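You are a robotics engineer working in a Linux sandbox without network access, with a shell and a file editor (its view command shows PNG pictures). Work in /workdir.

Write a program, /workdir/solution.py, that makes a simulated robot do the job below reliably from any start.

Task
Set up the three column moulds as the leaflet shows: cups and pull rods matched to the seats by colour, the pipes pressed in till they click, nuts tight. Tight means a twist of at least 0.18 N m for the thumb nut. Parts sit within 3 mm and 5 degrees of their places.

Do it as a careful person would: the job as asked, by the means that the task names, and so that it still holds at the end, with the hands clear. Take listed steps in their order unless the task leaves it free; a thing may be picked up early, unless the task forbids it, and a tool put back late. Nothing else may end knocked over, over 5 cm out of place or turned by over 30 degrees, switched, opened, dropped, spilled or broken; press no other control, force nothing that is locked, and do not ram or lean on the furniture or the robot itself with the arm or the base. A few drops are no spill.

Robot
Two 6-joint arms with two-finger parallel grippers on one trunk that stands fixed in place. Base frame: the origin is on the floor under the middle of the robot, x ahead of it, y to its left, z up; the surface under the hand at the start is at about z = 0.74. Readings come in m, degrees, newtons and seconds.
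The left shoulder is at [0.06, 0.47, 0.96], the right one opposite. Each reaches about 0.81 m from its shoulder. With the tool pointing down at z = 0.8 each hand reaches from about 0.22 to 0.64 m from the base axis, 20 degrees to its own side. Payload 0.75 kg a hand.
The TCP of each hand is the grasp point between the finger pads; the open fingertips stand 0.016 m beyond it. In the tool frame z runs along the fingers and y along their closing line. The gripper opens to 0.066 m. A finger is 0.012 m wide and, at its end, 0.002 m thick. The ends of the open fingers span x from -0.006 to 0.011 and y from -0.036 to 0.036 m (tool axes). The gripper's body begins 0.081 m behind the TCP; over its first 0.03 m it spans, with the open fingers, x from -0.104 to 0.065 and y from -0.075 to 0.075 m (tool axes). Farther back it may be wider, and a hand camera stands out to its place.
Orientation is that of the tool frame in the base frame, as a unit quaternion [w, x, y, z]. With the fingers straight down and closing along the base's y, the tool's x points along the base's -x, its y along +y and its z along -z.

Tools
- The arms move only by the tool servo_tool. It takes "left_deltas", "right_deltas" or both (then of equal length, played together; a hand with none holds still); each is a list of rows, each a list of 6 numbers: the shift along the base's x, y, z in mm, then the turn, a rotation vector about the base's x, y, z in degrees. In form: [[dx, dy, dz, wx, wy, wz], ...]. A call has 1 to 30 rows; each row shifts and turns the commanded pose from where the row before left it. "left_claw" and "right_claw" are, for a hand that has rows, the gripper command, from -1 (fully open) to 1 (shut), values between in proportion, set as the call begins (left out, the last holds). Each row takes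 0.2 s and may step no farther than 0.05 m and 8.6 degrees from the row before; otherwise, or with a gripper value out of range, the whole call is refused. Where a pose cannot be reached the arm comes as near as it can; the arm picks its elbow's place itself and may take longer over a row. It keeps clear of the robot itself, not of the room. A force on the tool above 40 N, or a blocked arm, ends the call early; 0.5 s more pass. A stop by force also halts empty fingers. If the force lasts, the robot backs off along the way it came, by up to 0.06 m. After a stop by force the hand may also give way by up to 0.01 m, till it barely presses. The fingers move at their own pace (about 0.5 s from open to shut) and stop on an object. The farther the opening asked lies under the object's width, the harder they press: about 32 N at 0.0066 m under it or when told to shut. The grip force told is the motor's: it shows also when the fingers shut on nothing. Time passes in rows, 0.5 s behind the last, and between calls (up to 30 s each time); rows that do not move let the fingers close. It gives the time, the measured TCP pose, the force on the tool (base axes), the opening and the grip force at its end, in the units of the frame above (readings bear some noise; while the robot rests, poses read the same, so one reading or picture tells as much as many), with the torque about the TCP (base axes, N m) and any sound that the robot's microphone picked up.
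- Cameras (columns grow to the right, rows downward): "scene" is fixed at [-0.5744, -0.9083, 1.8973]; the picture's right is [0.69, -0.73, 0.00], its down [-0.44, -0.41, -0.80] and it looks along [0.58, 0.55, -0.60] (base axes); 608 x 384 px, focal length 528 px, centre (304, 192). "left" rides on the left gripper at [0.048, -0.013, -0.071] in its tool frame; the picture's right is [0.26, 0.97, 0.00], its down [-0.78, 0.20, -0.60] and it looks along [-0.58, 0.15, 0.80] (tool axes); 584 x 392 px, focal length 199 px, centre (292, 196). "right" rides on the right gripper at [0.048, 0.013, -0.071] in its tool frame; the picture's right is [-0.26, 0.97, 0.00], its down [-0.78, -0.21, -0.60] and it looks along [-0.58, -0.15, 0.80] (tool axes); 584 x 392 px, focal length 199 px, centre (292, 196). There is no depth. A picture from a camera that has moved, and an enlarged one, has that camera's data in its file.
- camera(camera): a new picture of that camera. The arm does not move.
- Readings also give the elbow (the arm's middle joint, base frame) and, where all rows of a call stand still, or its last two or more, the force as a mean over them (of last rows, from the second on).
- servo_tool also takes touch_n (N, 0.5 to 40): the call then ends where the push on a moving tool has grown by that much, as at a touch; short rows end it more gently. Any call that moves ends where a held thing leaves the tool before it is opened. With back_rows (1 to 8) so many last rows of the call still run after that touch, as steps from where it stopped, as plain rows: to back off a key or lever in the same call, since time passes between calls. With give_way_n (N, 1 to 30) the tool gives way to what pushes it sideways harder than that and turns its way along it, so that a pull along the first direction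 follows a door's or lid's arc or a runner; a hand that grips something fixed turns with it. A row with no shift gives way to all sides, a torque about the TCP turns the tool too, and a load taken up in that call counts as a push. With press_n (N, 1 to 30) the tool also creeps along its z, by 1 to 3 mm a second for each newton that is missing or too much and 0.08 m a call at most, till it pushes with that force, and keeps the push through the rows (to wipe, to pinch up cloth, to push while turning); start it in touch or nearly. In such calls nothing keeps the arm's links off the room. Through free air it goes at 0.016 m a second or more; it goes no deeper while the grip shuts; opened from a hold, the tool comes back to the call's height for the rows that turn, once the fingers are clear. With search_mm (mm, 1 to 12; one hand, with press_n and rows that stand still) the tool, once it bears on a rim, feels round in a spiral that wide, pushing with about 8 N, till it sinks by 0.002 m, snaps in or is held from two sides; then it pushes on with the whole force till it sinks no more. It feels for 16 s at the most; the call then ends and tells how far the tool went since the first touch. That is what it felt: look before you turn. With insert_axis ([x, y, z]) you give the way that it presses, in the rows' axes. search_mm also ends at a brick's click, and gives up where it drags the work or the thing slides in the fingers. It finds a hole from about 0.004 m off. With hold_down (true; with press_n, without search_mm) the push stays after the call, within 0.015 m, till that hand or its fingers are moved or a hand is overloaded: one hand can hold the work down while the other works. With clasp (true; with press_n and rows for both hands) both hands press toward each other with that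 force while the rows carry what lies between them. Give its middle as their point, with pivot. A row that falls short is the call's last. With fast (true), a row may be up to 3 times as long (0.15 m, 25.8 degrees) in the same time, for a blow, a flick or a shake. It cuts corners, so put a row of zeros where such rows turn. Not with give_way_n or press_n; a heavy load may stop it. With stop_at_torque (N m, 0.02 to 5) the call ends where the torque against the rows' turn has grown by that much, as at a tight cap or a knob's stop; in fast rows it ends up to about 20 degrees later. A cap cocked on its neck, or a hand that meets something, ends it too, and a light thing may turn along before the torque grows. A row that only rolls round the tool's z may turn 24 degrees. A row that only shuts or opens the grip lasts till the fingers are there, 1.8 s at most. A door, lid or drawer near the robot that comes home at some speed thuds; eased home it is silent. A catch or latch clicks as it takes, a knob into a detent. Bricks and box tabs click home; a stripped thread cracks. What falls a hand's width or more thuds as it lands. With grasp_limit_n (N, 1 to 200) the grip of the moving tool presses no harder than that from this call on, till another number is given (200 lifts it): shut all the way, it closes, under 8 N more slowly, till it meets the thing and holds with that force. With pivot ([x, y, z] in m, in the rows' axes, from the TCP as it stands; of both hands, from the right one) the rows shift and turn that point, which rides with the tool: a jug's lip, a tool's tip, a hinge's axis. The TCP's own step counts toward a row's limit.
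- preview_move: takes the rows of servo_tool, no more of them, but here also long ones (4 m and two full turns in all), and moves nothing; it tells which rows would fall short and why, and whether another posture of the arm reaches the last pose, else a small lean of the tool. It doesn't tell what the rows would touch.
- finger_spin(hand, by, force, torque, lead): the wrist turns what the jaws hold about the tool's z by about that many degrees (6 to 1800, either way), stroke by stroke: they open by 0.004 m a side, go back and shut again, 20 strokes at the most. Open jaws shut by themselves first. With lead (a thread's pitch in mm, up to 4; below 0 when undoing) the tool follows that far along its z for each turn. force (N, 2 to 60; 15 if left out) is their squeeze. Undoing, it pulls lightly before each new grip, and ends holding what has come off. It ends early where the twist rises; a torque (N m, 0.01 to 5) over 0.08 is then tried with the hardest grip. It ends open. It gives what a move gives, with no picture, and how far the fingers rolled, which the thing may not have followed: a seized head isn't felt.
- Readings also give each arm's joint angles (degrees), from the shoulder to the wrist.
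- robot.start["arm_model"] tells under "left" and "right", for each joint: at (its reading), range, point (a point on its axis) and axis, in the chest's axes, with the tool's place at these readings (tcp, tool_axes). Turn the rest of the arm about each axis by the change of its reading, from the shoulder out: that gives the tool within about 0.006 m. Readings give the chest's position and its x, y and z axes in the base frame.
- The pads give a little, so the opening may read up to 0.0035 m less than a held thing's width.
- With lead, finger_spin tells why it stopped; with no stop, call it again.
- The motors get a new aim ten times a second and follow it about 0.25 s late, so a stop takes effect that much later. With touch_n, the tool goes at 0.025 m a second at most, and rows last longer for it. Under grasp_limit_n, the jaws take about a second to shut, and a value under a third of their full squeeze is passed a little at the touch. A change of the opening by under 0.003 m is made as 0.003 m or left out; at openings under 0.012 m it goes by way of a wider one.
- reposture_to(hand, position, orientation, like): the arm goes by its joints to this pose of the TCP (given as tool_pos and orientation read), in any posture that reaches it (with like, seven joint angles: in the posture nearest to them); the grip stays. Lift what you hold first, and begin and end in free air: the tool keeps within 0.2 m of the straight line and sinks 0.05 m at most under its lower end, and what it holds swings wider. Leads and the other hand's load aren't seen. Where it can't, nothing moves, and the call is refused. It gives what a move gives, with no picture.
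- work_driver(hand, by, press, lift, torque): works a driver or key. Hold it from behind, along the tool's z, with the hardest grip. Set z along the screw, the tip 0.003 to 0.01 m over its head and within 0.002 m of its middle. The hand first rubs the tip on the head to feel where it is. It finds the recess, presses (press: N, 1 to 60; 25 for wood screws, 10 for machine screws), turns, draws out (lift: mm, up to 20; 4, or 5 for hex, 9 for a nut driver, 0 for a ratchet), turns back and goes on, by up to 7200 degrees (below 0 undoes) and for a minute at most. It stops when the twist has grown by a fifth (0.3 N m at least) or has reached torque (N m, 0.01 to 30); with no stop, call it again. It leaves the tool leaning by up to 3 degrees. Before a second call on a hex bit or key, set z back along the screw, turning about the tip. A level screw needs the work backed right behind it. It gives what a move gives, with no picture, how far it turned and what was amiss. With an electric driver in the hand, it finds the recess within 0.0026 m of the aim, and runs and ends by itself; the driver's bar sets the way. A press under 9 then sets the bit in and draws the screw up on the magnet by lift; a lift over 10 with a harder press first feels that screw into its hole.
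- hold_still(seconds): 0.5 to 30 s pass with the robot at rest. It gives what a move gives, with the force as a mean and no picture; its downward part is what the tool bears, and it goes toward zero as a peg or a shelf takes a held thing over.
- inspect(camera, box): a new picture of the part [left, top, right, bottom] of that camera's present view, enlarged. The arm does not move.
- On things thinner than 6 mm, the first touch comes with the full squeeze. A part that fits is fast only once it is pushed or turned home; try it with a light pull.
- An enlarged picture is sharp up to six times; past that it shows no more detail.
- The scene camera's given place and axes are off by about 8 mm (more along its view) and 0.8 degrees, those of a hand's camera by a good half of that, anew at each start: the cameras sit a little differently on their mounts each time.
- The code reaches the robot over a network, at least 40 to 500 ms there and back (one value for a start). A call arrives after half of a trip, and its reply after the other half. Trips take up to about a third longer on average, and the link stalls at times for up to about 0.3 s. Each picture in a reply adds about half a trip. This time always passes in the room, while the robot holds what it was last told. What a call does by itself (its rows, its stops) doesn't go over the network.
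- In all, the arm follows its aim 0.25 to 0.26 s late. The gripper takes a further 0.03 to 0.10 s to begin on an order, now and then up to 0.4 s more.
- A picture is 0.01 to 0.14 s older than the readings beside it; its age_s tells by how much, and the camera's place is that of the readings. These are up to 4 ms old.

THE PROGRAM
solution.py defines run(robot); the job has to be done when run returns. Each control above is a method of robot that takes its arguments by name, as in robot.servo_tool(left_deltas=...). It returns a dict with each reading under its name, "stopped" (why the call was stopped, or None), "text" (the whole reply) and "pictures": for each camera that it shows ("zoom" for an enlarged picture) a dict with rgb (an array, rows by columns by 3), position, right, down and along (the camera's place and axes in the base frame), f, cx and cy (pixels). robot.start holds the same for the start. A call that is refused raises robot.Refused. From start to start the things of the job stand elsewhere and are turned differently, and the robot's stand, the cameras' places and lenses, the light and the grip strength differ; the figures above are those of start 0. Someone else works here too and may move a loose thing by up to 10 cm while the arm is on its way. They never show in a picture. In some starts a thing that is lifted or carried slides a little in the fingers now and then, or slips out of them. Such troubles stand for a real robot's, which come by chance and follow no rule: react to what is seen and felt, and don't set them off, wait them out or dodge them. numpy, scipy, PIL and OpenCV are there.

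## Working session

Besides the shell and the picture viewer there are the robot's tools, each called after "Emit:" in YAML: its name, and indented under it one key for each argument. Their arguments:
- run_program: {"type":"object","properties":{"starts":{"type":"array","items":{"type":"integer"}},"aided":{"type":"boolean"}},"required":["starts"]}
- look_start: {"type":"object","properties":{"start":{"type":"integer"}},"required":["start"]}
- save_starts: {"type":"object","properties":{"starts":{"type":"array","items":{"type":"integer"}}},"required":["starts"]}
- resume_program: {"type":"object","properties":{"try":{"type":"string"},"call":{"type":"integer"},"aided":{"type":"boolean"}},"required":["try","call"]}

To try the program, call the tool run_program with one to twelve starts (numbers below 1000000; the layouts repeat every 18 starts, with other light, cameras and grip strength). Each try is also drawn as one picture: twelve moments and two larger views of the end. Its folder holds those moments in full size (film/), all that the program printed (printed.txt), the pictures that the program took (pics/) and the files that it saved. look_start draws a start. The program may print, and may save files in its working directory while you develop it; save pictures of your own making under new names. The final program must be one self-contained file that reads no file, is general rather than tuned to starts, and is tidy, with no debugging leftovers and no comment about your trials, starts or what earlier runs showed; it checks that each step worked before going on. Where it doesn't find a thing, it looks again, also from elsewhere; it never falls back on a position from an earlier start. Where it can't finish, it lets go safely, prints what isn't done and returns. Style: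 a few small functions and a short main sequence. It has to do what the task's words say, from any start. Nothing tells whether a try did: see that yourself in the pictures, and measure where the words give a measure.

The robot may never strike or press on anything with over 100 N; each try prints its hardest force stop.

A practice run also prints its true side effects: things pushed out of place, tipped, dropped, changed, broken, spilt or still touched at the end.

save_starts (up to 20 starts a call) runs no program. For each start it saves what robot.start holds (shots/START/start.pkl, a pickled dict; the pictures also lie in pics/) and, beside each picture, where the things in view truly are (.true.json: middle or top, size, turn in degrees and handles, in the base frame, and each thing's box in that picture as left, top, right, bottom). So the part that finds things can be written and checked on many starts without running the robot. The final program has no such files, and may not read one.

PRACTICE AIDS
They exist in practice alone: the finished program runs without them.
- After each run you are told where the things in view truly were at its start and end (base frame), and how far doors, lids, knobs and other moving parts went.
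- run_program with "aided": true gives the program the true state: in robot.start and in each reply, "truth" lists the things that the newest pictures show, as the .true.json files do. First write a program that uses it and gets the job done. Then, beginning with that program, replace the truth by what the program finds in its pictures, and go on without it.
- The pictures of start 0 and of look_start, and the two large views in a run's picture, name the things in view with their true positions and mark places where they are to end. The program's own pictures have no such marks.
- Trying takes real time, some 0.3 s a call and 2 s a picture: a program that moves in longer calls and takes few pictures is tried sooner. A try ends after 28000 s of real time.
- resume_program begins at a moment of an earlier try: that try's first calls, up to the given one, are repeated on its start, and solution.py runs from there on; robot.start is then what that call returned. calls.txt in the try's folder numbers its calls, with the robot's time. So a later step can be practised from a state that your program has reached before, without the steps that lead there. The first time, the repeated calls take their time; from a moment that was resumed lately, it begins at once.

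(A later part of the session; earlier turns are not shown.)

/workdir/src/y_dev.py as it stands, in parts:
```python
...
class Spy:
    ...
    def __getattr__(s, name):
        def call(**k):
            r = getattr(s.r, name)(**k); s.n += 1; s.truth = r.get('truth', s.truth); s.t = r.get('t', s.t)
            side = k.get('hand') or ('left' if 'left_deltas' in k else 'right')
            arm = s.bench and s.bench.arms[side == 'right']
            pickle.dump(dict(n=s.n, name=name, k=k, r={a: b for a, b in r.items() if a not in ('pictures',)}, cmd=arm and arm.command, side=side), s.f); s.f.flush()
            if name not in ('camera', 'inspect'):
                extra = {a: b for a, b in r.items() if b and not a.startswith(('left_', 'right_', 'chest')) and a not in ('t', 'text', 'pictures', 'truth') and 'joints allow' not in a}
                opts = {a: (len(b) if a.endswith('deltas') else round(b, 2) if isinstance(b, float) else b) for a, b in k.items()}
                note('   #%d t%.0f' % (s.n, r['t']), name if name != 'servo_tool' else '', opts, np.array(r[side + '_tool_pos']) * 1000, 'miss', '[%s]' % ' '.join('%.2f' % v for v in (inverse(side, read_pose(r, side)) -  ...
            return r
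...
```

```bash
    L = [t for t in SPY.truth or [] if part.kind in t['name'].split()[-1] and (part.colour not in SEAT_X or part.colour in t['name'])]
    return min(L, key=lambda t: norm(t['centre'] - part.middle())) if L else None
def tell(*parts):
    for p in parts:
        t = truth_of(p); tb = truth_of(SPY.bench.base)
        rel = (np.array(t['centre']) - tb['centre'] - p.middle() + SPY.bench.base.middle()) * 1000 if t and tb else ''
        note('     ~', p.name, 'tilt %.1f' % (tilt(p.pose()) / DEG), *(('true', np.array(t['centre']) * 1000, t['yaw'], t['tilt'], 'err', rel) if t else ()))
_follow = Arm.follow
def follow(self, path, *a, **k):
    if len(path): self.goal = path[-1]
    return _follow(self, path, *a, **k)
Arm.follow = follow
_look = Bench.look
def look(self, arm, *a, **k):
    SPY.bench = self
    view = _look(self, arm, *a, **k)
    F = list(view.fits.values()); im = np.ascontiguousarray(view.rgb.astype(np.uint8)[..., ::-1])
    note('   look #%d' % SPY.n, arm.side, ' '.join('%s:%.2f/%d(%.1f)' % (f.thing.kind[:3], f.quality, f.count, norm(f.change[:3]) / MM) for f in F if f.quality))
    for f in F:
        for u in f.outline.pixels if f.quality else []: cv2.circle(im, tuple(int(x * 16) for x in u), 8, (255, 0, 255) if f.quality > .35 else (0, 255, 255), -1, cv2.LINE_AA, 4)
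    cv2.putText(im, '%d' % SPY.n, (5, 385), 0, .6, (0, 255, 255), 2); cv2.imwrite('v%04d.jpg' % SPY.n, im)
    return view
Bench.look = look
_insist = insist
def insist(bench, step, *a):
    note('== %s %s call %d t %.0f cpu %.0f' % (step.__name__, a, SPY.n, SPY.t, time.process_time()))
    return _insist(bench, step, *a)
_run = run
def run(robot):
    global SPY
    SPY = Spy(robot)
    try: _run(SPY)
    except Exception: print(traceback.format_exc()[-900:])
    note('== end call %d t %.0f cpu %.0f' % (SPY.n, SPY.t, time.process_time()))
E
cat > tmp/mock.py <<'E'
# kinematic mock: no vision, no contact. Catches code errors and planning failures.
import sys,json,pickle,time,os
os.makedirs('/workdir/tmp/m%s'%sys.argv[1],exist_ok=True);os.chdir('/workdir/tmp/m%s'%sys.argv[1]);exec(open('/workdir/solution.py').read())
class Mock:
    Refused=RuntimeError
    def __init__(s,st):
        s.start=pickle.load(open(f'/workdir/shots/{st}/start.pkl','rb'));s.t=0;s.n=0
        s.T={k:forward(k,inverse(k,read_pose(s.start,k))+SAG) for k in SHOULDERS};s.o=dict(left=.066,right=.066)
    def servo_tool(s,**k):
        r=dict(stopped=None,text='',heard='snap' if s.n%7==0 else '');s.n+=1
        for side in SHOULDERS:
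            for row in k.get(side+'_deltas',[]):
                assert norm(row[:3])<50 and norm(row[3:])<8.6
                T=s.T[side];s.T[side]=pose(T[:3,3]+np.array(row[:3])*MM,from_twist(np.r_[0,0,0,np.array(row[3:])*DEG])[:3,:3]@T[:3,:3]);s.t+=.2
            b=SPY.bench;arm=b.arms[side=='right'];q=inverse(side,s.T[side])-SAG
            q-=np.clip(arm.command-SAG-arm.goal,-PLAY,PLAY) if hasattr(arm,'goal') else 0
            T=forward(side,q);near=min(b.parts,key=lambda p:norm(apply(p.pose(),[0,0,p.grip_height])-T[:3,3])-.07*(p.kind=='brace' and not p.place))
            if side+'_deltas' in k and ((q<LOWEST-.05)|(q>HIGHEST+.05)).any(): print('LIMIT',side,q/DEG)
            if side+'_claw' in k:
                assert -1<=k[side+'_claw']<=1
                s.o[side]=(1-k[side+'_claw'])/2*.066 or near.width-MM
            tq=-.5*(near.kind=='nut' and near.place is not None and (inv(near.place())@near.pose())[Z,3]<.3*MM)*T[:3,Z]
            r.update({side+'_tool_pos':T[:3,3],side+'_orientation':np.roll(Rotation.from_matrix(T[:3,:3]).as_quat(),1),side+'_opening':s.o[side],side+'_force':[0,0,0],side+'_torque':tq.tolist(),side+'_gripper_force':30})
        s.t+=.7;r['t']=s.t;return r
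class F: quality=.8;count=100
class V: pass
def look(self,arm,first=(),points=None,picture=None):
    SPY.bench=self;v=V();v.fits={p:F for p in self.parts if p.known};SPY.r.t+=1;return v
Bench.look=look
def spot(view,part):
    for t in THINGS:
        if t['name'].split()[-1]==part.kind and (part.colour not in SEAT_X or part.colour in t['name']):
            THINGS.remove(t);part.put(None,true_pose(t),spread(1,1));part.known=True;return
    if part.kind=='rod': part.put(None,shift(.6,-.4,TRAY),spread(1,1));part.known=True
_release=Bench.release
def release(self,arm,place,parent,slack=0):
    p=arm.held;T=inv(place())@p.pose();p.put(None,place()@shift(z=slack)@turn(Z,heading(T)),spread(1,1));_release(self,arm,place,parent,slack)
Bench.release=release
_path=Room.path
def path(self,arm,goal,balls):
    P=_path(self,arm,goal,balls);g=min(self.clearance(arm,arm.true_pose(q),q,balls) for a,b in zip([arm.q]+P,P) for q in np.linspace(a,b,20))
    if g<.004: OUT.append('GAP%.0f'%(g*1000))
    return P
Room.path=path
_note=note
def note(*w):
    if w[0]=='fetch': OUT.append('%s:%s%s(%.0f)'%(w[1].split()[-1][:2],w[3] and '%s%.0f'%(w[3][0][0],w[3][1]),'R'*bool(w[4]),w[2]))
    if w[0]=='strokes': OUT.append('[%s%.0f(%.0f)]'%(w[2][0],w[3],w[1]))
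    _note(*w)
for st in map(int,sys.argv[1:]):
    Frame.frames,Frame.cov=[],np.zeros((0,0));t0=time.time();OUT=[]
    THINGS=json.load(open(f'/workdir/shots/{st%18}/pics/000_scene.true.json'))['things']
    m=Mock(st);run(m);builtins.print(st,' '.join(OUT),'t%.0f cpu%.0f'%(m.t,time.time()-t0))
E
./build y_dev.py; python3 tmp/mock.py 0
```

```text
Traceback (most recent call last):
  File "<string>", line 1438, in run
  File "<string>", line 1366, in run
  File "<string>", line 1349, in assemble
  File "<string>", line 1433, in insist
  File "<string>", line 1341, in insist
  File "<string>", line 1119, in tidy_up
  File "<string>", line 905, in search
  File "<string>", line 937, in travel
  File "<string>", line 922, in park
  File "<string>", line 1417, in follow
  File "<string>", line 601, in follow
  File "<string>", line 586, in send
  File "<string>", line 1399, in call
ValueError: The truth value of an array with more than one element is ambiguous. Use a.any() or a.all()

0  t4 cpu0
```

```bash
cd /workdir; sed -i "s/if b and not a.startswith(('left_', 'right_', 'chest')) and/if not a.startswith(('left_', 'right_', 'chest')) and b and/" src/y_dev.py; ./build y_dev.py; python3 tmp/mock.py 0
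```

```text
Trying again: a pipe does not click
Trying again: a pipe does not click
Trying again: a pipe does not click
Trying again: a pipe does not click
Trying again: a pipe does not click
Trying again: a pipe does not click
Not finished: giving up - not in place: brace, collar, collar, collar, pipe, pipe, pink rod, yellow rod, blue rod, nut, nut
0 cu:r24(1) cu:r12(0) cu:r12(0) pi:l48(6) t300 cpu8
```

```bash
cd /workdir; sed -i "s/heard='snap' if s.n%7==0 else ''/heard='snap' if s.n%9 else ''/" tmp/mock.py; (python3 tmp/mock.py 0 1 2 3 4 5 6 7 8 > tmp/d1.txt 2>&1 &); python3 tmp/mock.py 9 10 11 12 13 14 15 16 17 > tmp/d2.txt 2>&1; sleep 20; cat tmp/d1.txt tmp/d2.txt | cut -c1-330
```

```text
The three moulds are set up.
0 cu:r24(1) cu:r12(0) cu:r12(0) pi:l48(6) pi:l36(3) GAP3 pi:l24(3) GAP4 br:r0(3) nu:r0R(6) nu:l0(1) [l0(1)] nu:r0(1) [r0(1)] ro:r48(4) ro:r36(2) ro:r24(1) co:r36(3) co:l36(5) co:l24(1) t1379 cpu24
LIMIT left [-52.9  75.7   1.4  24.   98.3 -77. ]
LIMIT left [-52.9  77.5   1.4  23.9  96.7 -77.7]
LIMIT left [-52.9  77.4   1.7  23.9  96.5 -77.7]
LIMIT left [-52.9  77.3   1.9  23.9  96.4 -77.8]
LIMIT left [-52.9  77.2   2.   23.9  96.4 -77.8]
LIMIT left [-52.9  77.2   2.1  23.9  96.3 -77.8]
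LIMIT left [-52.9  77.2   2.1  23.9  96.3 -77.8]
LIMIT left [-52.9  77.1   2.2  23.9  96.3 -77.9]
LIMIT left [-52.9  77.1   2.2  23.9  96.3 -77.9]
LIMIT left [-52.9  78.7   2.3  23.8  94.8 -78.5]
LIMIT left [-52.9  78.9   2.3  23.8  94.6 -78.6]
LIMIT left [-52.9  78.9   2.3  23.8  94.6 -78.6]
LIMIT left [-52.9  78.9   2.3  23.8  94.6 -78.6]
LIMIT left [-52.9  78.9   2.3  23.8  94.6 -78.6]
LIMIT left [-52.9  78.9   2.3  23.8  94.6 -78.6]
LIMIT left [-52.9  78.9   2.3  23.8  94.6 -78.6]
LIMIT left [-52.9  78.9   2.3  23.8  94.6 -78.6]
LIMIT left [-52.9  78.9   2.3  23.8  94.6 -78.6]
LIMIT left [-52.9  78.9   2.3  23.8  94.6 -78.6]
LIMIT left [-52.9  78.9   2.3  23.8  94.6 -78.6]
LIMIT left [-52.9  78.9   2.3  23.8  94.6 -78.6]
LIMIT left [-52.9  78.9   2.3  23.8  94.6 -78.6]
LIMIT left [-52.9  78.9   2.3  23.8  94.6 -78.6]
LIMIT left [-52.9  78.9   2.3  23.8  94.6 -78.6]
LIMIT left [-52.9  78.9   2.3  23.8  94.5 -78.6]
LIMIT left [-52.9  78.9   2.3  23.8  94.5 -78.6]
LIMIT left [-52.9  78.9   2.3  23.8  94.5 -78.6]
LIMIT left [-52.9  78.9   2.3  23.8  94.5 -78.6]
LIMIT left [-52.9  78.9   2.3  23.8  94.5 -78.6]
LIMIT left [-52.9  78.9   2.3  23.8  94.5 -78.6]
LIMIT left [-52.9  78.9   2.3  23.8  94.5 -78.6]
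LIMIT left [-52.9  78.9   2.3  23.8  94.5 -78.6]
LIMIT left [-52.9  78.9   2.3  23.8  94.5 -78.6]
LIMIT left [-52.9  78.9   2.3  23.8  94.5 -78.6]
LIMIT left [-52.9  78.9   2.3  23.8  94.5 -78.6]
LIMIT left [-52.9  78.9   2.3  23.8  94.5 -78.6]
LIMIT left [-52.9  78.9   2.3  23.8  94.5 -78.6]
LIMIT left [-52.9  78.9   2.3  23.8  94.5 -78.6]
LIMIT left [-52.9  78.9   2.3  23.8  94.5 -78.6]
LIMIT left [-52.9  78.9   2.3  23.8  94.5 -78.6]
LIMIT left [-52.9  78.9   2.3  23.8  94.5 -78.6]
LIMIT left [-52.9  78.9   2.3  23.8  94.5 -78.6]
LIMIT left [-52.9  78.9   2.3  23.8  94.5 -78.6]
LIMIT left [-52.9  78.9   2.3  23.8  94.5 -78.6]
LIMIT left [-52.9  78.9   2.3  23.8  94.5 -78.6]
LIMIT left [-52.9  78.9   2.3  23.8  94.5 -78.6]
LIMIT left [-52.9  78.9   2.3  23.8  94.5 -78.6]
LIMIT left [-52.9  78.9   2.3  23.8  94.5 -78.6]
LIMIT left [-52.9  79.    2.3  23.8  94.5 -78.7]
LIMIT left [-52.9  79.    2.3  23.8  94.5 -78.7]
LIMIT left [-52.9  79.    2.3  23.8  94.5 -78.7]
LIMIT left [-52.9  79.    2.3  23.8  94.5 -78.7]
LIMIT left [-52.9  79.    2.3  23.8  94.5 -78.7]
LIMIT left [-52.9  79.    2.3  23.8  94.5 -78.7]
LIMIT left [-52.9  79.    2.3  23.8  94.5 -78.7]
LIMIT left [-52.9  79.    2.3  23.8  94.5 -78.7]
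LIMIT left [-52.9  79.    2.3  23.8  94.5 -78.7]
LIMIT left [-52.9  79.    2.3  23.8  94.5 -78.7]
LIMIT left [-52.9  79.    2.3  23.8  94.5 -78.7]
LIMIT left [-52.9  79.    2.3  23.8  94.5 -78.7]
LIMIT left [-52.9  79.    2.3  23.8  94.5 -78.7]
LIMIT left [-52.9  79.    2.3  23.8  94.5 -78.7]
LIMIT left [-52.9  79.    2.3  23.8  94.5 -78.7]
LIMIT left [-52.9  79.    2.3  23.8  94.5 -78.7]
LIMIT left [-52.9  79.    2.3  23.8  94.4 -78.7]
LIMIT left [-52.9  79.    2.3  23.8  94.4 -78.7]
LIMIT left [-52.9  79.    2.3  23.8  94.4 -78.7]
LIMIT left [-52.9  79.    2.3  23.8  94.4 -78.7]
LIMIT left [-52.9  79.    2.3  23.8  94.4 -78.7]
LIMIT left [-52.9  79.    2.3  23.8  94.4 -78.7]
LIMIT left [-52.9  79.    2.3  23.8  94.4 -78.7]
LIMIT left [-52.9  79.    2.3  23.8  94.4 -78.7]
LIMIT left [-52.9  79.    2.3  23.8  94.4 -78.7]
LIMIT left [-52.9  79.    2.3  23.8  94.4 -78.7]
LIMIT left [-52.9  79.    2.3  23.8  94.4 -78.7]
LIMIT left [-52.9  79.    2.3  23.8  94.4 -78.7]
LIMIT left [-52.9  79.    2.3  23.8  94.4 -78.7]
LIMIT left [-52.9  79.    2.3  23.8  94.4 -78.7]
LIMIT left [-52.9  79.    2.3  23.8  94.4 -78.7]
LIMIT left [-52.9  79.    2.3  23.8  94.4 -78.7]
LIMIT left [-52.9  79.1   2.3  23.8  94.4 -78.7]
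LIMIT left [-52.9  79.1   2.3  23.8  94.4 -78.7]
LIMIT left [-52.9  79.1   2.3  23.8  94.4 -78.7]
LIMIT left [-52.9  79.1   2.3  23.8  94.4 -78.7]
LIMIT left [-52.9  79.1   2.3  23.8  94.4 -78.7]
LIMIT left [-52.9  79.1   2.3  23.8  94.4 -78.7]
LIMIT left [-52.9  79.1   2.3  23.8  94.4 -78.7]
LIMIT left [-52.9  79.1   2.3  23.8  94.4 -78.7]
LIMIT left [-52.9  79.1   2.3  23.8  94.4 -78.7]
LIMIT left [-52.9  79.1   2.3  23.8  94.4 -78.7]
LIMIT left [-52.9  79.1   2.3  23.8  94.4 -78.7]
LIMIT left [-52.9  79.1   2.3  23.8  94.4 -78.7]
LIMIT left [-52.9  79.1   2.3  23.8  94.4 -78.7]
LIMIT left [-52.9  79.1   2.3  23.8  94.4 -78.7]
LIMIT left [-52.9  79.1   2.3  23.8  94.4 -78.7]
LIMIT left [-52.9  79.1   2.3  23.8  94.4 -78.7]
LIMIT left [-38.5  73.8  12.6 -22.3  84.5  68.3]
LIMIT left [-38.5  73.8  12.7 -22.3  84.5  68.4]
LIMIT left [-52.9  79.3   2.1  23.7  94.2 -78.2]
LIMIT left [-52.9  79.5   1.6  23.8  94.6 -78.6]
LIMIT left [-52.9  79.4   1.8  23.8  94.6 -78.6]
LIMIT left [-52.9  79.3   2.   23.8  94.5 -78.7]
LIMIT left [-52.9  79.3   2.1  23.8  94.4 -78.7]
LIMIT left [-52.9  79.3   2.1  23.8  94.4 -78.7]
LIMIT left [-52.9  79.2   2.2  23.8  94.4 -78.7]
LIMIT left [-52.9  79.2   2.2  23.8  94.4 -78.7]
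LIMIT left [-52.9  79.2   2.3  23.8  94.4 -78.7]
LIMIT left [-52.9  79.2   2.3  23.8  94.3 -78.7]
LIMIT left [-52.9  79.2   2.3  23.8  94.3 -78.7]
LIMIT left [-52.9  79.2   2.3  23.8  94.3 -78.7]
LIMIT left [-52.9  79.2   2.3  23.8  94.3 -78.7]
LIMIT left [-52.9  79.2   2.3  23.8  94.3 -78.7]
LIMIT left [-52.9  79.2   2.3  23.8  94.3 -78.7]
LIMIT left [-52.9  79.2   2.3  23.8  94.3 -78.7]
LIMIT left [-52.9  79.2   2.3  23.8  94.3 -78.7]
LIMIT left [-38.5  73.8  12.9 -22.3  84.3  68.4]
LIMIT left [-38.5  73.8  13.  -22.3  84.2  68.4]
LIMIT left [-38.5  73.8  13.  -22.3  84.2  68.5]
LIMIT left [-52.9  79.4   2.1  23.7  94.1 -78.2]
LIMIT left [-52.9  79.7   1.5  23.8  94.6 -78.6]
LIMIT left [-52.9  79.6   1.7  23.8  94.5 -78.7]
LIMIT left [-52.9  79.5   1.9  23.8  94.4 -78.7]
LIMIT left [-52.9  79.4   2.   23.8  94.4 -78.7]
LIMIT left [-52.9  79.4   2.1  23.8  94.3 -78.7]
LIMIT left [-52.9  79.4   2.2  23.8  94.3 -78.7]
LIMIT left [-52.9  79.3   2.2  23.8  94.3 -78.7]
LIMIT left [-52.9  79.3   2.2  23.8  94.3 -78.8]
LIMIT left [-38.5  73.7  13.2 -22.3  84.1  68.5]
LIMIT left [-38.5  73.7  13.3 -22.3  84.   68.5]
LIMIT left [-38.5  73.7  13.3 -22.3  84.   68.6]
LIMIT left [-38.5  73.7  13.4 -22.3  83.9  68.6]
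LIMIT left [-38.5  73.7  13.5 -22.3  83.9  68.6]
The three moulds are set up.
1 cu:r12(0) cu:r0(0) cu:r12(0) pi:l24R(5) pi:r0(0) pi:l12R(5) pi:r12(0) pi:l36(3) br:r12(2) nu:r24(6) [l24(6)] nu:r0(1) [r0(1)] ro:r36(2) ro:r24(1) ro:r24(1) co:r24(2) GAP1 GAP2 co:l12R(7) co:r12(2) co:l36(4) t1529 cpu28
LIMIT left [-53.1  75.8   1.4  23.9  97.9 -76.2]
LIMIT left [-53.1  77.5   1.4  23.8  96.3 -77. ]
LIMIT left [-53.1  77.4   1.7  23.8  96.2 -77. ]
LIMIT left [-53.1  77.3   1.9  23.8  96.1 -77.1]
LIMIT left [-53.1  77.2   2.   23.8  96.  -77.1]
LIMIT left [-53.1  77.2   2.1  23.8  96.  -77.1]
LIMIT left [-53.1  77.2   2.1  23.8  96.  -77.1]
LIMIT left [-53.1  77.1   2.2  23.8  96.  -77.1]
LIMIT left [-53.1  77.1   2.2  23.8  95.9 -77.1]
LIMIT left [-53.1  78.7   2.3  23.7  94.4 -77.8]
LIMIT left [-53.1  78.9   2.3  23.7  94.3 -77.9]
LIMIT left [-53.1  78.9   2.3  23.7  94.3 -77.9]
LIMIT left [-53.1  78.9   2.3  23.7  94.2 -77.9]
LIMIT left [-53.1  78.9   2.3  23.7  94.2 -77.9]
LIMIT left [-53.1  78.9   2.3  23.7  94.2 -77.9]
LIMIT left [-53.1  78.9   2.3  23.7  94.2 -77.9]
LIMIT left [-53.1  78.9   2.3  23.7  94.2 -77.9]
LIMIT left [-53.1  78.9   2.3  23.7  94.2 -77.9]
LIMIT left [-53.1  78.9   2.3  23.7  94.2 -77.9]
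LIMIT left [-53.1  78.9   2.3  23.7  94.2 -77.9]
LIMIT left [-53.1  78.9   2.3  23.7  94.2 -77.9]
LIMIT left [-53.1  78.9   2.3  23.7  94.2 -77.9]
LIMIT left [-53.1  78.9   2.3  23.7  94.2 -77.9]
LIMIT left [-53.1  78.9   2.3  23.7  94.2 -77.9]
LIMIT left [-53.1  78.9   2.3  23.7  94.2 -77.9]
LIMIT left [-53.1  78.9   2.3  23.7  94.2 -77.9]
LIMIT left [-53.1  78.9   2.3  23.7  94.2 -77.9]
LIMIT left [-53.1  78.9   2.3  23.7  94.2 -77.9]
LIMIT left [-53.1  78.9   2.3  23.7  94.2 -77.9]
LIMIT left [-53.1  78.9   2.3  23.7  94.2 -77.9]
LIMIT left [-53.1  78.9   2.3  23.7  94.2 -77.9]
LIMIT left [-53.1  78.9   2.3  23.7  94.2 -77.9]
LIMIT left [-53.1  78.9   2.3  23.7  94.2 -77.9]
LIMIT left [-53.1  78.9   2.3  23.7  94.2 -77.9]
LIMIT left [-53.1  78.9   2.3  23.7  94.2 -77.9]
LIMIT left [-53.1  78.9   2.3  23.7  94.2 -77.9]
LIMIT left [-53.1  78.9   2.3  23.7  94.2 -77.9]
LIMIT left [-53.1  78.9   2.3  23.7  94.2 -77.9]
LIMIT left [-53.1  78.9   2.3  23.7  94.2 -77.9]
LIMIT left [-53.1  78.9   2.3  23.7  94.2 -77.9]
LIMIT left [-53.1  79.    2.3  23.7  94.2 -77.9]
LIMIT left [-53.1  79.    2.3  23.7  94.2 -77.9]
LIMIT left [-53.1  79.    2.3  23.7  94.2 -77.9]
LIMIT left [-53.1  79.    2.3  23.7  94.2 -77.9]
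LIMIT left [-53.1  79.    2.3  23.7  94.2 -77.9]
LIMIT left [-53.1  79.    2.3  23.7  94.2 -77.9]
LIMIT left [-53.1  79.    2.3  23.7  94.2 -77.9]
LIMIT left [-53.1  79.    2.3  23.7  94.2 -77.9]
LIMIT left [-53.1  79.    2.3  23.7  94.2 -77.9]
LIMIT left [-53.1  79.    2.3  23.7  94.2 -77.9]
LIMIT left [-53.1  79.    2.3  23.7  94.2 -77.9]
LIMIT left [-53.1  79.    2.3  23.7  94.2 -77.9]
LIMIT left [-53.1  79.    2.3  23.7  94.2 -77.9]
LIMIT left [-53.1  79.    2.3  23.7  94.2 -77.9]
LIMIT left [-53.1  79.    2.3  23.7  94.2 -77.9]
LIMIT left [-53.1  79.    2.3  23.7  94.2 -77.9]
LIMIT left [-53.1  79.    2.3  23.7  94.1 -77.9]
LIMIT left [-53.1  79.    2.3  23.7  94.1 -77.9]
LIMIT left [-53.1  79.    2.3  23.7  94.1 -77.9]
LIMIT left [-53.1  79.    2.3  23.7  94.1 -77.9]
LIMIT left [-53.1  79.    2.3  23.7  94.1 -77.9]
LIMIT left [-53.1  79.    2.3  23.7  94.1 -77.9]
LIMIT left [-53.1  79.    2.3  23.7  94.1 -77.9]
LIMIT left [-53.1  79.    2.3  23.7  94.1 -77.9]
LIMIT left [-53.1  79.    2.3  23.7  94.1 -77.9]
LIMIT left [-53.1  79.    2.3  23.7  94.1 -77.9]
LIMIT left [-53.1  79.    2.3  23.7  94.1 -77.9]
LIMIT left [-53.1  79.    2.3  23.7  94.1 -77.9]
LIMIT left [-53.1  79.    2.3  23.7  94.1 -77.9]
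LIMIT left [-53.1  79.    2.3  23.7  94.1 -77.9]
LIMIT left [-53.1  79.    2.3  23.7  94.1 -77.9]
LIMIT left [-53.1  79.    2.3  23.7  94.1 -77.9]
LIMIT left [-53.1  79.    2.3  23.7  94.1 -77.9]
LIMIT left [-53.1  79.    2.3  23.7  94.1 -77.9]
LIMIT left [-53.1  79.    2.3  23.7  94.1 -77.9]
LIMIT left [-53.1  79.    2.3  23.7  94.1 -77.9]
LIMIT left [-53.1  79.    2.3  23.7  94.1 -77.9]
LIMIT left [-53.1  79.    2.3  23.7  94.1 -77.9]
LIMIT left [-53.1  79.    2.3  23.7  94.1 -77.9]
LIMIT left [-53.1  79.    2.3  23.7  94.1 -77.9]
LIMIT left [-53.1  79.1   2.3  23.7  94.1 -78. ]
LIMIT left [-53.1  79.1   2.3  23.7  94.1 -78. ]
LIMIT left [-53.1  79.1   2.3  23.7  94.1 -78. ]
LIMIT left [-53.1  79.1   2.3  23.7  94.1 -78. ]
LIMIT left [-53.1  79.1   2.3  23.7  94.1 -78. ]
LIMIT left [-53.1  79.1   2.3  23.7  94.1 -78. ]
LIMIT left [-53.1  79.1   2.3  23.7  94.1 -78. ]
LIMIT left [-53.1  79.1   2.3  23.7  94.1 -78. ]
LIMIT left [-53.1  79.1   2.3  23.7  94.  -78. ]
LIMIT left [-53.1  79.1   2.3  23.7  94.  -78. ]
LIMIT left [-53.1  79.1   2.3  23.7  94.  -78. ]
LIMIT left [-53.1  79.1   2.3  23.7  94.  -78. ]
LIMIT left [-53.1  79.1   2.3  23.7  94.  -78. ]
LIMIT left [-53.1  79.1   2.3  23.7  94.  -78. ]
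LIMIT left [-53.1  79.1   2.3  23.7  94.  -78. ]
LIMIT left [-53.1  79.1   2.3  23.7  94.  -78. ]
LIMIT left [-53.1  79.1   2.3  23.7  94.  -78. ]
LIMIT left [-53.1  79.1   2.3  23.7  94.  -78. ]
LIMIT left [-53.1  79.1   2.3  23.7  94.  -78. ]
LIMIT left [-53.1  79.1   2.3  23.7  94.  -78. ]
LIMIT left [-53.1  79.1   2.3  23.7  94.  -78. ]
LIMIT left [-53.1  79.1   2.3  23.7  94.  -78. ]
LIMIT left [-53.1  79.1   2.3  23.7  94.  -78. ]
LIMIT left [-53.1  79.1   2.3  23.7  94.  -78. ]
LIMIT left [-53.1  79.1   2.3  23.7  94.  -78. ]
LIMIT left [-53.1  79.1   2.3  23.7  94.  -78. ]
LIMIT left [-53.1  79.1   2.3  23.7  94.  -78. ]
LIMIT left [-53.1  79.1   2.3  23.7  94.  -78. ]
LIMIT left [-53.1  79.1   2.3  23.7  94.  -78. ]
LIMIT left [-53.1  79.1   2.3  23.7  94.  -78. ]
LIMIT left [-53.1  79.1   2.3  23.7  94.  -78. ]
LIMIT left [-53.1  79.1   2.3  23.7  94.  -78. ]
LIMIT left [-53.1  79.2   2.3  23.7  94.  -78. ]
LIMIT left [-53.1  79.2   2.3  23.7  94.  -78. ]
LIMIT left [-53.1  79.2   2.3  23.7  94.  -78. ]
LIMIT left [-53.1  79.2   2.3  23.7  94.  -78. ]
LIMIT left [-53.1  79.2   2.3  23.7  94.  -78. ]
LIMIT left [-53.1  79.2   2.3  23.7  94.  -78. ]
LIMIT left [-53.1  79.2   2.3  23.7  94.  -78. ]
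LIMIT left [-53.1  79.2   2.3  23.7  94.  -78. ]
LIMIT left [-53.1  79.2   2.3  23.7  94.  -78. ]
LIMIT left [-53.1  79.2   2.3  23.7  94.  -78. ]
LIMIT left [-53.1  79.2   2.3  23.7  94.  -78. ]
LIMIT left [-53.1  79.2   2.3  23.7  94.  -78. ]
LIMIT left [-53.1  79.2   2.3  23.7  94.  -78. ]
LIMIT left [-53.1  79.2   2.3  23.7  94.  -78. ]
LIMIT left [-53.1  79.2   2.3  23.7  94.  -78. ]
LIMIT left [-53.1  79.2   2.3  23.7  94.  -78. ]
LIMIT left [-53.1  79.2   2.3  23.7  93.9 -78. ]
LIMIT left [-53.1  79.2   2.3  23.7  93.9 -78. ]
LIMIT left [-53.1  79.2   2.3  23.7  93.9 -78. ]
LIMIT left [-53.1  79.2   2.3  23.7  93.9 -78. ]
LIMIT left [-53.1  79.2   2.3  23.7  93.9 -78. ]
LIMIT left [-53.1  79.2   2.3  23.7  93.9 -78. ]
LIMIT left [-53.1  79.2   2.3  23.7  93.9 -78. ]
LIMIT left [-53.1  79.2   2.3  23.7  93.9 -78. ]
LIMIT left [-53.1  79.2   2.3  23.7  93.9 -78. ]
LIMIT left [-53.1  79.2   2.3  23.7  93.9 -78. ]
LIMIT left [-53.1  79.2   2.3  23.7  93.9 -78. ]
LIMIT left [-53.1  79.2   2.3  23.7  93.9 -78. ]
LIMIT left [-53.1  79.2   2.3  23.7  93.9 -78. ]
LIMIT left [-53.1  79.2   2.3  23.7  93.9 -78. ]
LIMIT left [-53.1  79.2   2.3  23.7  93.9 -78. ]
LIMIT left [-53.1  79.2   2.3  23.7  93.9 -78. ]
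LIMIT left [-53.1  79.3   2.3  23.7  93.9 -78. ]
LIMIT left [-53.1  79.3   2.3  23.7  93.9 -78. ]
LIMIT left [-53.1  79.3   2.3  23.7  93.9 -78. ]
LIMIT left [-53.1  79.3   2.3  23.7  93.9 -78. ]
LIMIT left [-53.1  79.3   2.3  23.7  93.9 -78. ]
LIMIT left [-53.1  79.3   2.3  23.7  93.9 -78. ]
LIMIT left [-53.1  79.3   2.3  23.7  93.9 -78. ]
LIMIT left [-53.1  79.3   2.3  23.7  93.9 -78. ]
LIMIT left [-53.1  79.3   2.3  23.7  93.9 -78. ]
LIMIT left [-53.1  79.3   2.3  23.7  93.9 -78. ]
LIMIT left [-53.1  79.3   2.3  23.7  93.9 -78. ]
LIMIT left [-53.1  79.3   2.3  23.7  93.9 -78. ]
LIMIT left [-53.1  79.3   2.3  23.7  93.9 -78. ]
LIMIT left [-53.1  79.3   2.3  23.7  93.9 -78. ]
LIMIT left [-53.1  79.3   2.3  23.7  93.9 -78. ]
LIMIT left [-53.1  79.3   2.3  23.7  93.9 -78. ]
LIMIT left [-53.1  79.3   2.3  23.7  93.9 -78. ]
LIMIT left [-53.1  79.3   2.3  23.7  93.9 -78. ]
LIMIT left [-53.1  79.3   2.3  23.7  93.9 -78. ]
LIMIT left [-53.1  79.3   2.3  23.7  93.9 -78. ]
LIMIT left [-53.1  79.3   2.3  23.7  93.9 -78. ]
< truncated lines 302-1148 >
....  -72.8]
LIMIT left [-53.2  80.9   2.3  34.4  86.  -72.8]
LIMIT left [-53.2  80.9   2.3  34.4  86.  -72.8]
LIMIT left [-53.2  80.9   2.3  34.4  86.  -72.8]
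LIMIT left [-53.2  80.9   2.3  34.4  86.  -72.8]
LIMIT left [-53.2  80.9   2.3  34.4  86.  -72.8]
LIMIT left [-53.2  80.9   2.3  34.4  86.  -72.8]
LIMIT left [-53.2  80.9   2.3  34.4  86.  -72.8]
LIMIT left [-53.2  80.9   2.3  34.4  86.  -72.8]
LIMIT left [-53.2  81.    2.3  34.4  86.  -72.8]
LIMIT left [-53.2  81.    2.3  34.4  86.  -72.8]
LIMIT left [-53.2  81.    2.3  34.4  86.  -72.8]
LIMIT left [-53.2  81.    2.3  34.4  86.  -72.8]
LIMIT left [-53.2  81.    2.3  34.4  86.  -72.8]
LIMIT left [-53.2  81.    2.3  34.4  86.  -72.8]
LIMIT left [-53.2  81.    2.3  34.4  86.  -72.8]
LIMIT left [-53.2  81.    2.3  34.4  86.  -72.8]
LIMIT left [-53.2  81.    2.3  34.4  86.  -72.8]
LIMIT left [-53.2  81.    2.3  34.4  86.  -72.8]
LIMIT left [-53.2  81.    2.3  34.4  86.  -72.8]
LIMIT left [-53.2  81.    2.3  34.4  86.  -72.8]
LIMIT left [-53.2  81.    2.3  34.4  86.  -72.8]
LIMIT left [-53.2  81.    2.3  34.4  86.  -72.8]
LIMIT left [-53.2  81.    2.3  34.4  86.  -72.8]
LIMIT left [-53.2  81.    2.3  34.4  86.  -72.8]
LIMIT left [-53.2  81.    2.3  34.4  86.  -72.9]
LIMIT left [-53.2  81.    2.3  34.4  86.  -72.9]
LIMIT left [-53.2  81.    2.3  34.4  86.  -72.9]
LIMIT left [-53.2  81.    2.3  34.4  86.  -72.9]
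LIMIT left [-53.2  81.    2.3  34.4  86.  -72.9]
LIMIT left [-53.2  81.    2.3  34.4  86.  -72.9]
LIMIT left [-53.2  81.    2.3  34.4  86.  -72.9]
LIMIT left [-53.2  81.    2.3  34.4  86.  -72.9]
LIMIT left [-53.2  81.    2.3  34.4  85.9 -72.9]
LIMIT left [-53.2  81.    2.3  34.4  85.9 -72.9]
LIMIT left [-53.2  81.    2.3  34.4  85.9 -72.9]
LIMIT left [-53.2  81.    2.3  34.4  85.9 -72.9]
LIMIT left [-53.2  81.    2.3  34.4  85.9 -72.9]
LIMIT left [-53.2  81.    2.3  34.4  85.9 -72.9]
LIMIT left [-53.2  81.    2.3  34.4  85.9 -72.9]
LIMIT left [-53.2  81.    2.3  34.4  85.9 -72.9]
LIMIT left [-53.2  81.1   2.3  34.4  85.9 -72.9]
LIMIT left [-53.2  81.1   2.3  34.4  85.9 -72.9]
LIMIT left [-53.2  81.1   2.3  34.4  85.9 -72.9]
LIMIT left [-53.2  81.1   2.3  34.4  85.9 -72.9]
LIMIT left [-53.2  81.1   2.3  34.4  85.9 -72.9]
LIMIT left [-53.2  81.1   2.3  34.4  85.9 -72.9]
LIMIT left [-53.2  81.1   2.3  34.4  85.9 -72.9]
LIMIT left [-53.2  81.1   2.3  34.4  85.9 -72.9]
LIMIT left [-53.2  81.1   2.3  34.4  85.9 -72.9]
LIMIT left [-53.2  81.1   2.3  34.4  85.9 -72.9]
LIMIT left [-53.2  81.1   2.3  34.4  85.9 -72.9]
LIMIT left [-53.2  81.1   2.3  34.4  85.9 -72.9]
LIMIT left [-53.2  81.1   2.3  34.4  85.9 -72.9]
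LIMIT left [-53.2  81.1   2.3  34.4  85.9 -72.9]
LIMIT left [-53.2  81.1   2.3  34.4  85.9 -72.9]
LIMIT left [-53.2  81.1   2.3  34.4  85.9 -72.9]
LIMIT left [-53.2  81.1   2.3  34.4  85.9 -72.9]
LIMIT left [-53.2  81.1   2.3  34.4  85.9 -72.9]
LIMIT left [-53.2  81.1   2.3  34.4  85.9 -72.9]
LIMIT left [-53.2  81.1   2.3  34.4  85.9 -72.9]
LIMIT left [-53.2  81.1   2.3  34.4  85.9 -72.9]
LIMIT left [-53.2  81.1   2.3  34.4  85.9 -72.9]
LIMIT left [-53.2  81.1   2.3  34.4  85.9 -72.9]
LIMIT left [-53.2  81.1   2.3  34.4  85.9 -72.9]
LIMIT left [-53.2  81.1   2.3  34.4  85.9 -72.9]
LIMIT left [-53.2  81.1   2.3  34.4  85.9 -72.9]
LIMIT left [-53.2  81.1   2.3  34.4  85.9 -72.9]
LIMIT left [-53.2  81.1   2.3  34.4  85.9 -72.9]
LIMIT left [-53.2  81.1   2.3  34.4  85.9 -72.9]
LIMIT left [-53.2  81.1   2.3  34.4  85.9 -72.9]
LIMIT left [-53.2  81.1   2.3  34.4  85.9 -72.9]
LIMIT left [-53.2  81.1   2.3  34.4  85.9 -72.9]
LIMIT left [-53.2  81.1   2.3  34.4  85.9 -72.9]
LIMIT left [-53.2  81.1   2.3  34.4  85.9 -72.9]
LIMIT left [-53.2  81.1   2.3  34.4  85.9 -72.9]
LIMIT left [-53.2  81.1   2.3  34.4  85.9 -72.9]
LIMIT left [-53.2  81.1   2.3  34.4  85.9 -72.9]
LIMIT left [-53.2  81.1   2.3  34.4  85.9 -72.9]
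LIMIT left [-53.2  81.1   2.3  34.4  85.9 -72.9]
LIMIT left [-53.2  81.1   2.3  34.4  85.9 -72.9]
LIMIT left [-53.2  81.2   2.3  34.4  85.8 -72.9]
LIMIT left [-53.2  81.2   2.3  34.4  85.8 -72.9]
LIMIT left [-53.2  81.2   2.3  34.4  85.8 -72.9]
LIMIT left [-53.2  81.2   2.3  34.4  85.8 -72.9]
LIMIT left [-53.2  81.2   2.3  34.4  85.8 -72.9]
LIMIT left [-53.2  81.2   2.3  34.4  85.8 -72.9]
LIMIT left [-53.2  81.2   2.3  34.4  85.8 -72.9]
LIMIT left [-53.2  81.2   2.3  34.4  85.8 -72.9]
LIMIT left [-32.4  81.7   1.8 -35.6  90.6  79.8]
LIMIT left [-32.7  81.7   1.6 -34.5  86.3  73.3]
LIMIT left [-32.4  81.9   1.6 -35.6  90.6  79.8]
LIMIT left [-32.7  81.8   1.5 -34.5  86.4  73.3]
LIMIT left [-32.4  82.    1.5 -35.6  90.7  79.7]
LIMIT left [-53.1  80.2   4.5  34.4  84.6 -73.1]
LIMIT left [-53.2  81.7   1.5  34.4  86.1 -72.8]
LIMIT left [-53.2  81.6   1.7  34.4  86.  -72.8]
LIMIT left [-53.2  81.5   1.9  34.4  85.9 -72.9]
LIMIT left [-53.2  81.4   2.   34.4  85.9 -72.9]
LIMIT left [-53.2  81.4   2.1  34.4  85.9 -72.9]
LIMIT left [-53.2  81.3   2.2  34.4  85.8 -73. ]
LIMIT left [-53.2  81.3   2.2  34.4  85.8 -73. ]
LIMIT left [-53.2  81.3   2.2  34.4  85.8 -73. ]
LIMIT left [-32.7  81.7   1.8 -34.5  86.2  73.4]
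LIMIT left [-32.4  81.8   1.8 -35.6  90.5  79.8]
The three moulds are set up.
14 cu:r24(1) cu:r12(0) cu:r12(0) pi:l24R(5) pi:r0(0) pi:l12R(5) pi:r12(0) pi:l36(4) br:r12(2) nu:r36(8) [l36(9)] nu:r0(1) [r0(1)] ro:r36(3) ro:r36(2) ro:r24(1) co:r36(3) GAP-3 co:l0R(7) co:r24(2) co:l48(5) t1560 cpu33
LIMIT left [-51.9  75.4   1.4  23.3  96.3 -71.4]
LIMIT left [-51.9  77.2   1.4  23.3  94.6 -72.1]
LIMIT left [-51.9  77.1   1.7  23.2  94.1 -72.2]
LIMIT left [-51.9  75.1   9.   23.2  89.5 -74.3]
LIMIT left [-51.9  74.9   9.9  23.2  89.  -74.6]
LIMIT left [-51.9  74.8  10.   23.2  88.9 -74.6]
LIMIT left [-51.9  74.8  10.1  23.2  88.8 -74.6]
LIMIT left [-51.9  74.8  10.1  23.2  88.8 -74.6]
LIMIT left [-51.9  74.8  10.2  23.2  88.7 -74.7]
LIMIT left [-51.9  74.8  10.3  23.2  88.6 -74.7]
LIMIT left [-37.2  73.3  13.5 -23.1  86.6  74.3]
LIMIT left [-37.2  73.2  13.6 -23.1  86.6  74.3]
LIMIT left [-51.9  74.1  11.7  23.1  87.8 -74.5]
LIMIT left [-51.9  74.7  10.6  23.2  88.5 -74.8]
LIMIT left [-51.9  74.7  10.7  23.2  88.4 -74.8]
LIMIT left [-37.2  73.2  13.8 -23.1  86.4  74.4]
LIMIT left [-37.2  73.2  13.9 -23.1  86.3  74.4]
LIMIT left [-37.2  73.2  13.9 -23.1  86.3  74.4]
LIMIT left [-51.9  74.1  12.1  23.1  87.5 -74.6]
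LIMIT left [-51.9  74.6  11.   23.2  88.1 -74.9]
LIMIT left [-37.2  73.2  14.1 -23.1  86.2  74.5]
LIMIT left [-37.2  73.2  14.1 -23.1  86.1  74.5]
LIMIT left [-37.2  73.2  14.2 -23.1  86.1  74.5]
LIMIT left [-37.2  73.2  14.3 -23.1  86.   74.5]
LIMIT left [-37.2  73.1  14.3 -23.1  86.   74.6]
LIMIT left [-37.2  73.1  14.4 -23.1  85.9  74.6]
LIMIT left [-37.2  73.1  14.5 -23.1  85.9  74.6]
LIMIT left [-37.2  73.1  14.5 -23.1  85.8  74.6]
LIMIT left [-37.2  73.1  14.6 -23.1  85.8  74.7]
The three moulds are set up.
15 cu:r12(1) cu:r0(0) cu:r12(0) pi:l24R(5) pi:r0(0) pi:l48(6) pi:l36(3) br:r12(1) nu:r36(7) [l24(5)] nu:r0(1) [r0(1)] ro:r36(2) ro:r24(1) ro:r24(1) co:r36(3) co:l0R(6) co:r12(1) co:l36(3) t1383 cpu25
LIMIT right [ 36.9  72.2   5.   11.9 100.2 -76.2]
The three moulds are set up.
16 cu:l12(0) cu:l12(0) cu:l24(1) pi:l24(3) pi:l12(1) pi:l0(0) br:r60(12) nu:l12(2) [l0(1)] nu:r12(2) [r12(3)] ro:r12R(6) GAP2 ro:l24(1) ro:r48(4) ro:r36(3) co:l48(4) co:l24(2) co:l12(1) t1336 cpu17
LIMIT left [-53.3  77.6   1.4  34.   88.6 -68.9]
LIMIT left [-53.3  79.4   1.4  34.   87.  -69.9]
LIMIT left [-53.3  79.3   1.7  34.   86.9 -70. ]
LIMIT left [-53.3  79.2   1.9  34.   86.9 -70. ]
LIMIT left [-53.3  79.1   2.   34.   86.8 -70.1]
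LIMIT left [-53.3  79.1   2.1  34.   86.8 -70.1]
LIMIT left [-53.3  79.    2.1  34.   86.7 -70.1]
LIMIT left [-53.3  79.    2.2  34.   86.7 -70.1]
LIMIT left [-53.3  79.    2.2  34.   86.7 -70.1]
LIMIT left [-53.3  80.6   2.3  34.1  85.3 -71.1]
LIMIT left [-53.3  80.8   2.3  34.1  85.2 -71.2]
LIMIT left [-53.3  80.8   2.3  34.1  85.1 -71.2]
LIMIT left [-53.3  80.8   2.3  34.1  85.1 -71.2]
LIMIT left [-53.3  80.8   2.3  34.1  85.1 -71.2]
LIMIT left [-53.3  80.8   2.3  34.1  85.1 -71.2]
LIMIT left [-53.3  80.8   2.3  34.1  85.1 -71.2]
LIMIT left [-53.3  80.8   2.3  34.1  85.1 -71.2]
LIMIT left [-53.3  80.8   2.3  34.1  85.1 -71.2]
LIMIT left [-53.3  80.8   2.3  34.1  85.1 -71.2]
LIMIT left [-53.3  80.8   2.3  34.1  85.1 -71.2]
LIMIT left [-53.3  80.8   2.3  34.1  85.1 -71.2]
LIMIT left [-53.3  80.8   2.3  34.1  85.1 -71.2]
LIMIT left [-53.3  80.8   2.3  34.1  85.1 -71.2]
LIMIT left [-53.3  80.8   2.3  34.1  85.1 -71.2]
LIMIT left [-53.3  80.8   2.3  34.1  85.1 -71.2]
LIMIT left [-53.3  80.8   2.3  34.1  85.1 -71.2]
LIMIT left [-53.3  80.8   2.3  34.1  85.1 -71.2]
LIMIT left [-53.3  80.8   2.3  34.1  85.1 -71.2]
LIMIT left [-53.3  80.8   2.3  34.1  85.1 -71.2]
LIMIT left [-53.3  80.8   2.3  34.1  85.1 -71.2]
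LIMIT left [-53.3  80.8   2.3  34.1  85.1 -71.2]
LIMIT left [-53.3  80.8   2.3  34.1  85.1 -71.2]
LIMIT left [-53.3  80.8   2.3  34.1  85.1 -71.2]
LIMIT left [-53.3  80.8   2.3  34.1  85.1 -71.2]
LIMIT left [-53.3  80.8   2.3  34.1  85.1 -71.2]
LIMIT left [-53.3  80.8   2.3  34.1  85.1 -71.2]
LIMIT left [-53.3  80.8   2.3  34.1  85.1 -71.2]
LIMIT left [-53.3  80.8   2.3  34.1  85.1 -71.2]
LIMIT left [-53.3  80.8   2.3  34.1  85.1 -71.2]
LIMIT left [-53.3  80.8   2.3  34.1  85.1 -71.2]
LIMIT left [-53.3  80.8   2.3  34.1  85.1 -71.2]
LIMIT left [-53.3  80.8   2.3  34.1  85.1 -71.2]
LIMIT left [-53.3  80.8   2.3  34.1  85.1 -71.2]
LIMIT left [-53.3  80.8   2.3  34.1  85.1 -71.2]
LIMIT left [-53.3  80.8   2.3  34.1  85.1 -71.2]
LIMIT left [-53.3  80.8   2.3  34.1  85.1 -71.2]
LIMIT left [-53.3  80.8   2.3  34.1  85.1 -71.2]
LIMIT left [-53.3  80.8   2.3  34.1  85.1 -71.2]
LIMIT left [-53.3  80.9   2.3  34.1  85.1 -71.2]
LIMIT left [-53.3  80.9   2.3  34.1  85.1 -71.2]
LIMIT left [-53.3  80.9   2.3  34.1  85.1 -71.2]
LIMIT left [-53.3  80.9   2.3  34.1  85.1 -71.2]
LIMIT left [-53.3  80.9   2.3  34.1  85.1 -71.2]
LIMIT left [-53.3  80.9   2.3  34.1  85.1 -71.2]
LIMIT left [-53.3  80.9   2.3  34.1  85.1 -71.2]
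LIMIT left [-53.3  80.9   2.3  34.1  85.1 -71.2]
LIMIT left [-53.3  80.9   2.3  34.1  85.  -71.3]
LIMIT left [-53.3  80.9   2.3  34.1  85.  -71.3]
LIMIT left [-53.3  80.9   2.3  34.1  85.  -71.3]
LIMIT left [-53.3  80.9   2.3  34.1  85.  -71.3]
LIMIT left [-53.3  80.9   2.3  34.1  85.  -71.3]
LIMIT left [-53.3  80.9   2.3  34.1  85.  -71.3]
LIMIT left [-53.3  80.9   2.3  34.1  85.  -71.3]
LIMIT left [-53.3  80.9   2.3  34.1  85.  -71.3]
LIMIT left [-53.3  80.9   2.3  34.1  85.  -71.3]
LIMIT left [-53.3  80.9   2.3  34.1  85.  -71.3]
LIMIT left [-53.3  80.9   2.3  34.1  85.  -71.3]
LIMIT left [-53.3  80.9   2.3  34.1  85.  -71.3]
LIMIT left [-53.3  80.9   2.3  34.1  85.  -71.3]
LIMIT left [-53.3  80.9   2.3  34.1  85.  -71.3]
LIMIT left [-53.3  80.9   2.3  34.1  85.  -71.3]
LIMIT left [-53.3  80.9   2.3  34.1  85.  -71.3]
LIMIT left [-53.3  80.9   2.3  34.1  85.  -71.3]
LIMIT left [-53.3  80.9   2.3  34.1  85.  -71.3]
LIMIT left [-53.3  80.9   2.3  34.1  85.  -71.3]
LIMIT left [-53.3  80.9   2.3  34.1  85.  -71.3]
LIMIT left [-53.3  80.9   2.3  34.1  85.  -71.3]
LIMIT left [-53.3  80.9   2.3  34.1  85.  -71.3]
LIMIT left [-53.3  80.9   2.3  34.1  85.  -71.3]
LIMIT left [-53.3  80.9   2.3  34.1  85.  -71.3]
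LIMIT left [-53.3  81.    2.3  34.1  85.  -71.3]
LIMIT left [-53.3  81.    2.3  34.1  85.  -71.3]
LIMIT left [-53.3  81.    2.3  34.1  85.  -71.3]
LIMIT left [-53.3  81.    2.3  34.1  85.  -71.3]
LIMIT left [-53.3  81.    2.3  34.1  85.  -71.3]
LIMIT left [-53.3  81.    2.3  34.1  85.  -71.3]
LIMIT left [-53.3  81.    2.3  34.1  85.  -71.3]
LIMIT left [-53.3  81.    2.3  34.1  85.  -71.3]
LIMIT left [-53.3  81.    2.3  34.1  85.  -71.3]
LIMIT left [-53.3  81.    2.3  34.1  85.  -71.3]
LIMIT left [-53.3  81.    2.3  34.1  85.  -71.3]
LIMIT left [-53.3  81.    2.3  34.1  85.  -71.3]
LIMIT left [-53.3  81.    2.3  34.1  85.  -71.3]
LIMIT left [-53.3  81.    2.3  34.1  85.  -71.3]
LIMIT left [-53.3  81.    2.3  34.1  85.  -71.3]
LIMIT left [-53.3  81.    2.3  34.1  85.  -71.3]
LIMIT left [-53.3  81.    2.3  34.1  84.9 -71.3]
LIMIT left [-53.3  81.    2.3  34.1  84.9 -71.3]
LIMIT left [-53.3  81.    2.3  34.1  84.9 -71.3]
LIMIT left [-53.3  81.    2.3  34.1  84.9 -71.3]
LIMIT left [-53.3  81.    2.3  34.1  84.9 -71.3]
LIMIT left [-53.3  81.    2.3  34.1  84.9 -71.3]
LIMIT left [-53.3  81.    2.3  34.1  84.9 -71.3]
LIMIT left [-53.3  81.    2.3  34.1  84.9 -71.3]
LIMIT left [-53.3  81.    2.3  34.1  84.9 -71.3]
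LIMIT left [-53.3  81.    2.3  34.1  84.9 -71.3]
LIMIT left [-53.3  81.    2.3  34.1  84.9 -71.3]
LIMIT left [-53.3  81.    2.3  34.1  84.9 -71.3]
LIMIT left [-53.3  81.    2.3  34.1  84.9 -71.3]
LIMIT left [-53.3  81.    2.3  34.1  84.9 -71.3]
LIMIT left [-53.3  81.    2.3  34.1  84.9 -71.3]
LIMIT left [-53.3  81.    2.3  34.1  84.9 -71.3]
LIMIT left [-32.7  81.7   1.8 -35.8  91.6  81.1]
LIMIT left [-32.7  81.8   1.6 -35.8  91.7  81.1]
LIMIT left [-53.3  80.    4.5  34.1  83.6 -71.5]
LIMIT left [-53.3  81.4   1.6  34.1  85.2 -71.2]
LIMIT left [-53.3  81.3   1.8  34.1  85.1 -71.2]
LIMIT left [-53.3  81.3   2.   34.1  85.  -71.3]
LIMIT left [-53.3  81.2   2.1  34.1  85.  -71.3]
LIMIT left [-53.3  81.2   2.1  34.1  84.9 -71.3]
LIMIT left [-53.3  81.2   2.2  34.1  84.9 -71.3]
LIMIT left [-53.3  81.1   2.2  34.1  84.9 -71.3]
LIMIT left [-53.3  81.1   2.3  34.1  84.9 -71.4]
LIMIT left [-53.3  81.1   2.3  34.1  84.9 -71.4]
LIMIT left [-53.3  81.1   2.3  34.1  84.9 -71.4]
LIMIT left [-53.3  81.1   2.3  34.1  84.9 -71.4]
LIMIT left [-53.3  81.1   2.3  34.1  84.9 -71.4]
LIMIT left [-53.3  81.1   2.3  34.1  84.8 -71.4]
LIMIT left [-53.3  81.1   2.3  34.1  84.8 -71.4]
LIMIT left [-53.3  81.1   2.3  34.1  84.8 -71.4]
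LIMIT left [-53.3  81.1   2.3  34.1  84.8 -71.4]
LIMIT left [-32.7  81.8   1.8 -35.8  91.5  81.2]
LIMIT left [-32.7  81.9   1.6 -35.8  91.6  81.1]
LIMIT left [-32.7  82.    1.5 -35.8  91.6  81.1]
LIMIT left [-53.3  80.1   4.5  34.1  83.6 -71.6]
LIMIT left [-53.3  81.6   1.5  34.1  85.1 -71.2]
LIMIT left [-53.3  81.5   1.7  34.1  85.  -71.3]
LIMIT left [-53.3  81.4   1.9  34.1  84.9 -71.3]
LIMIT left [-53.3  81.4   2.   34.1  84.9 -71.4]
LIMIT left [-53.3  81.3   2.1  34.1  84.9 -71.4]
LIMIT left [-53.3  81.3   2.2  34.1  84.8 -71.4]
LIMIT left [-53.3  81.3   2.2  34.1  84.8 -71.4]
LIMIT left [-53.3  81.3   2.2  34.1  84.8 -71.4]
LIMIT left [-33.5  79.6   5.6 -33.5  81.3  69.2]
LIMIT left [-33.   81.7   1.8 -34.8  87.2  74.8]
LIMIT left [-32.7  81.9   1.8 -35.8  91.5  81.2]
LIMIT left [-33.5  79.6   5.7 -33.5  81.2  69.3]
LIMIT left [-33.   81.8   1.6 -34.8  87.2  74.8]
LIMIT left [-32.7  82.    1.6 -35.8  91.5  81.2]
LIMIT left [-33.5  79.6   5.8 -33.5  81.2  69.3]
LIMIT left [-33.   81.9   1.5 -34.8  87.3  74.8]
LIMIT left [-32.7  82.1   1.5 -35.8  91.6  81.2]
The three moulds are set up.
17 cu:r24(1) cu:r12(0) cu:r12(0) pi:l24R(5) pi:r0(0) pi:l12R(5) pi:r12(0) pi:l36(4) br:r0(2) nu:l36(7) [l36(10)] nu:r0(1) [r0(1)] ro:r36(3) ro:r24(1) ro:r24(1) co:r36(3) GAP-4 GAP-4 co:r48(6) co:l48(5) t1500 cpu28
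```

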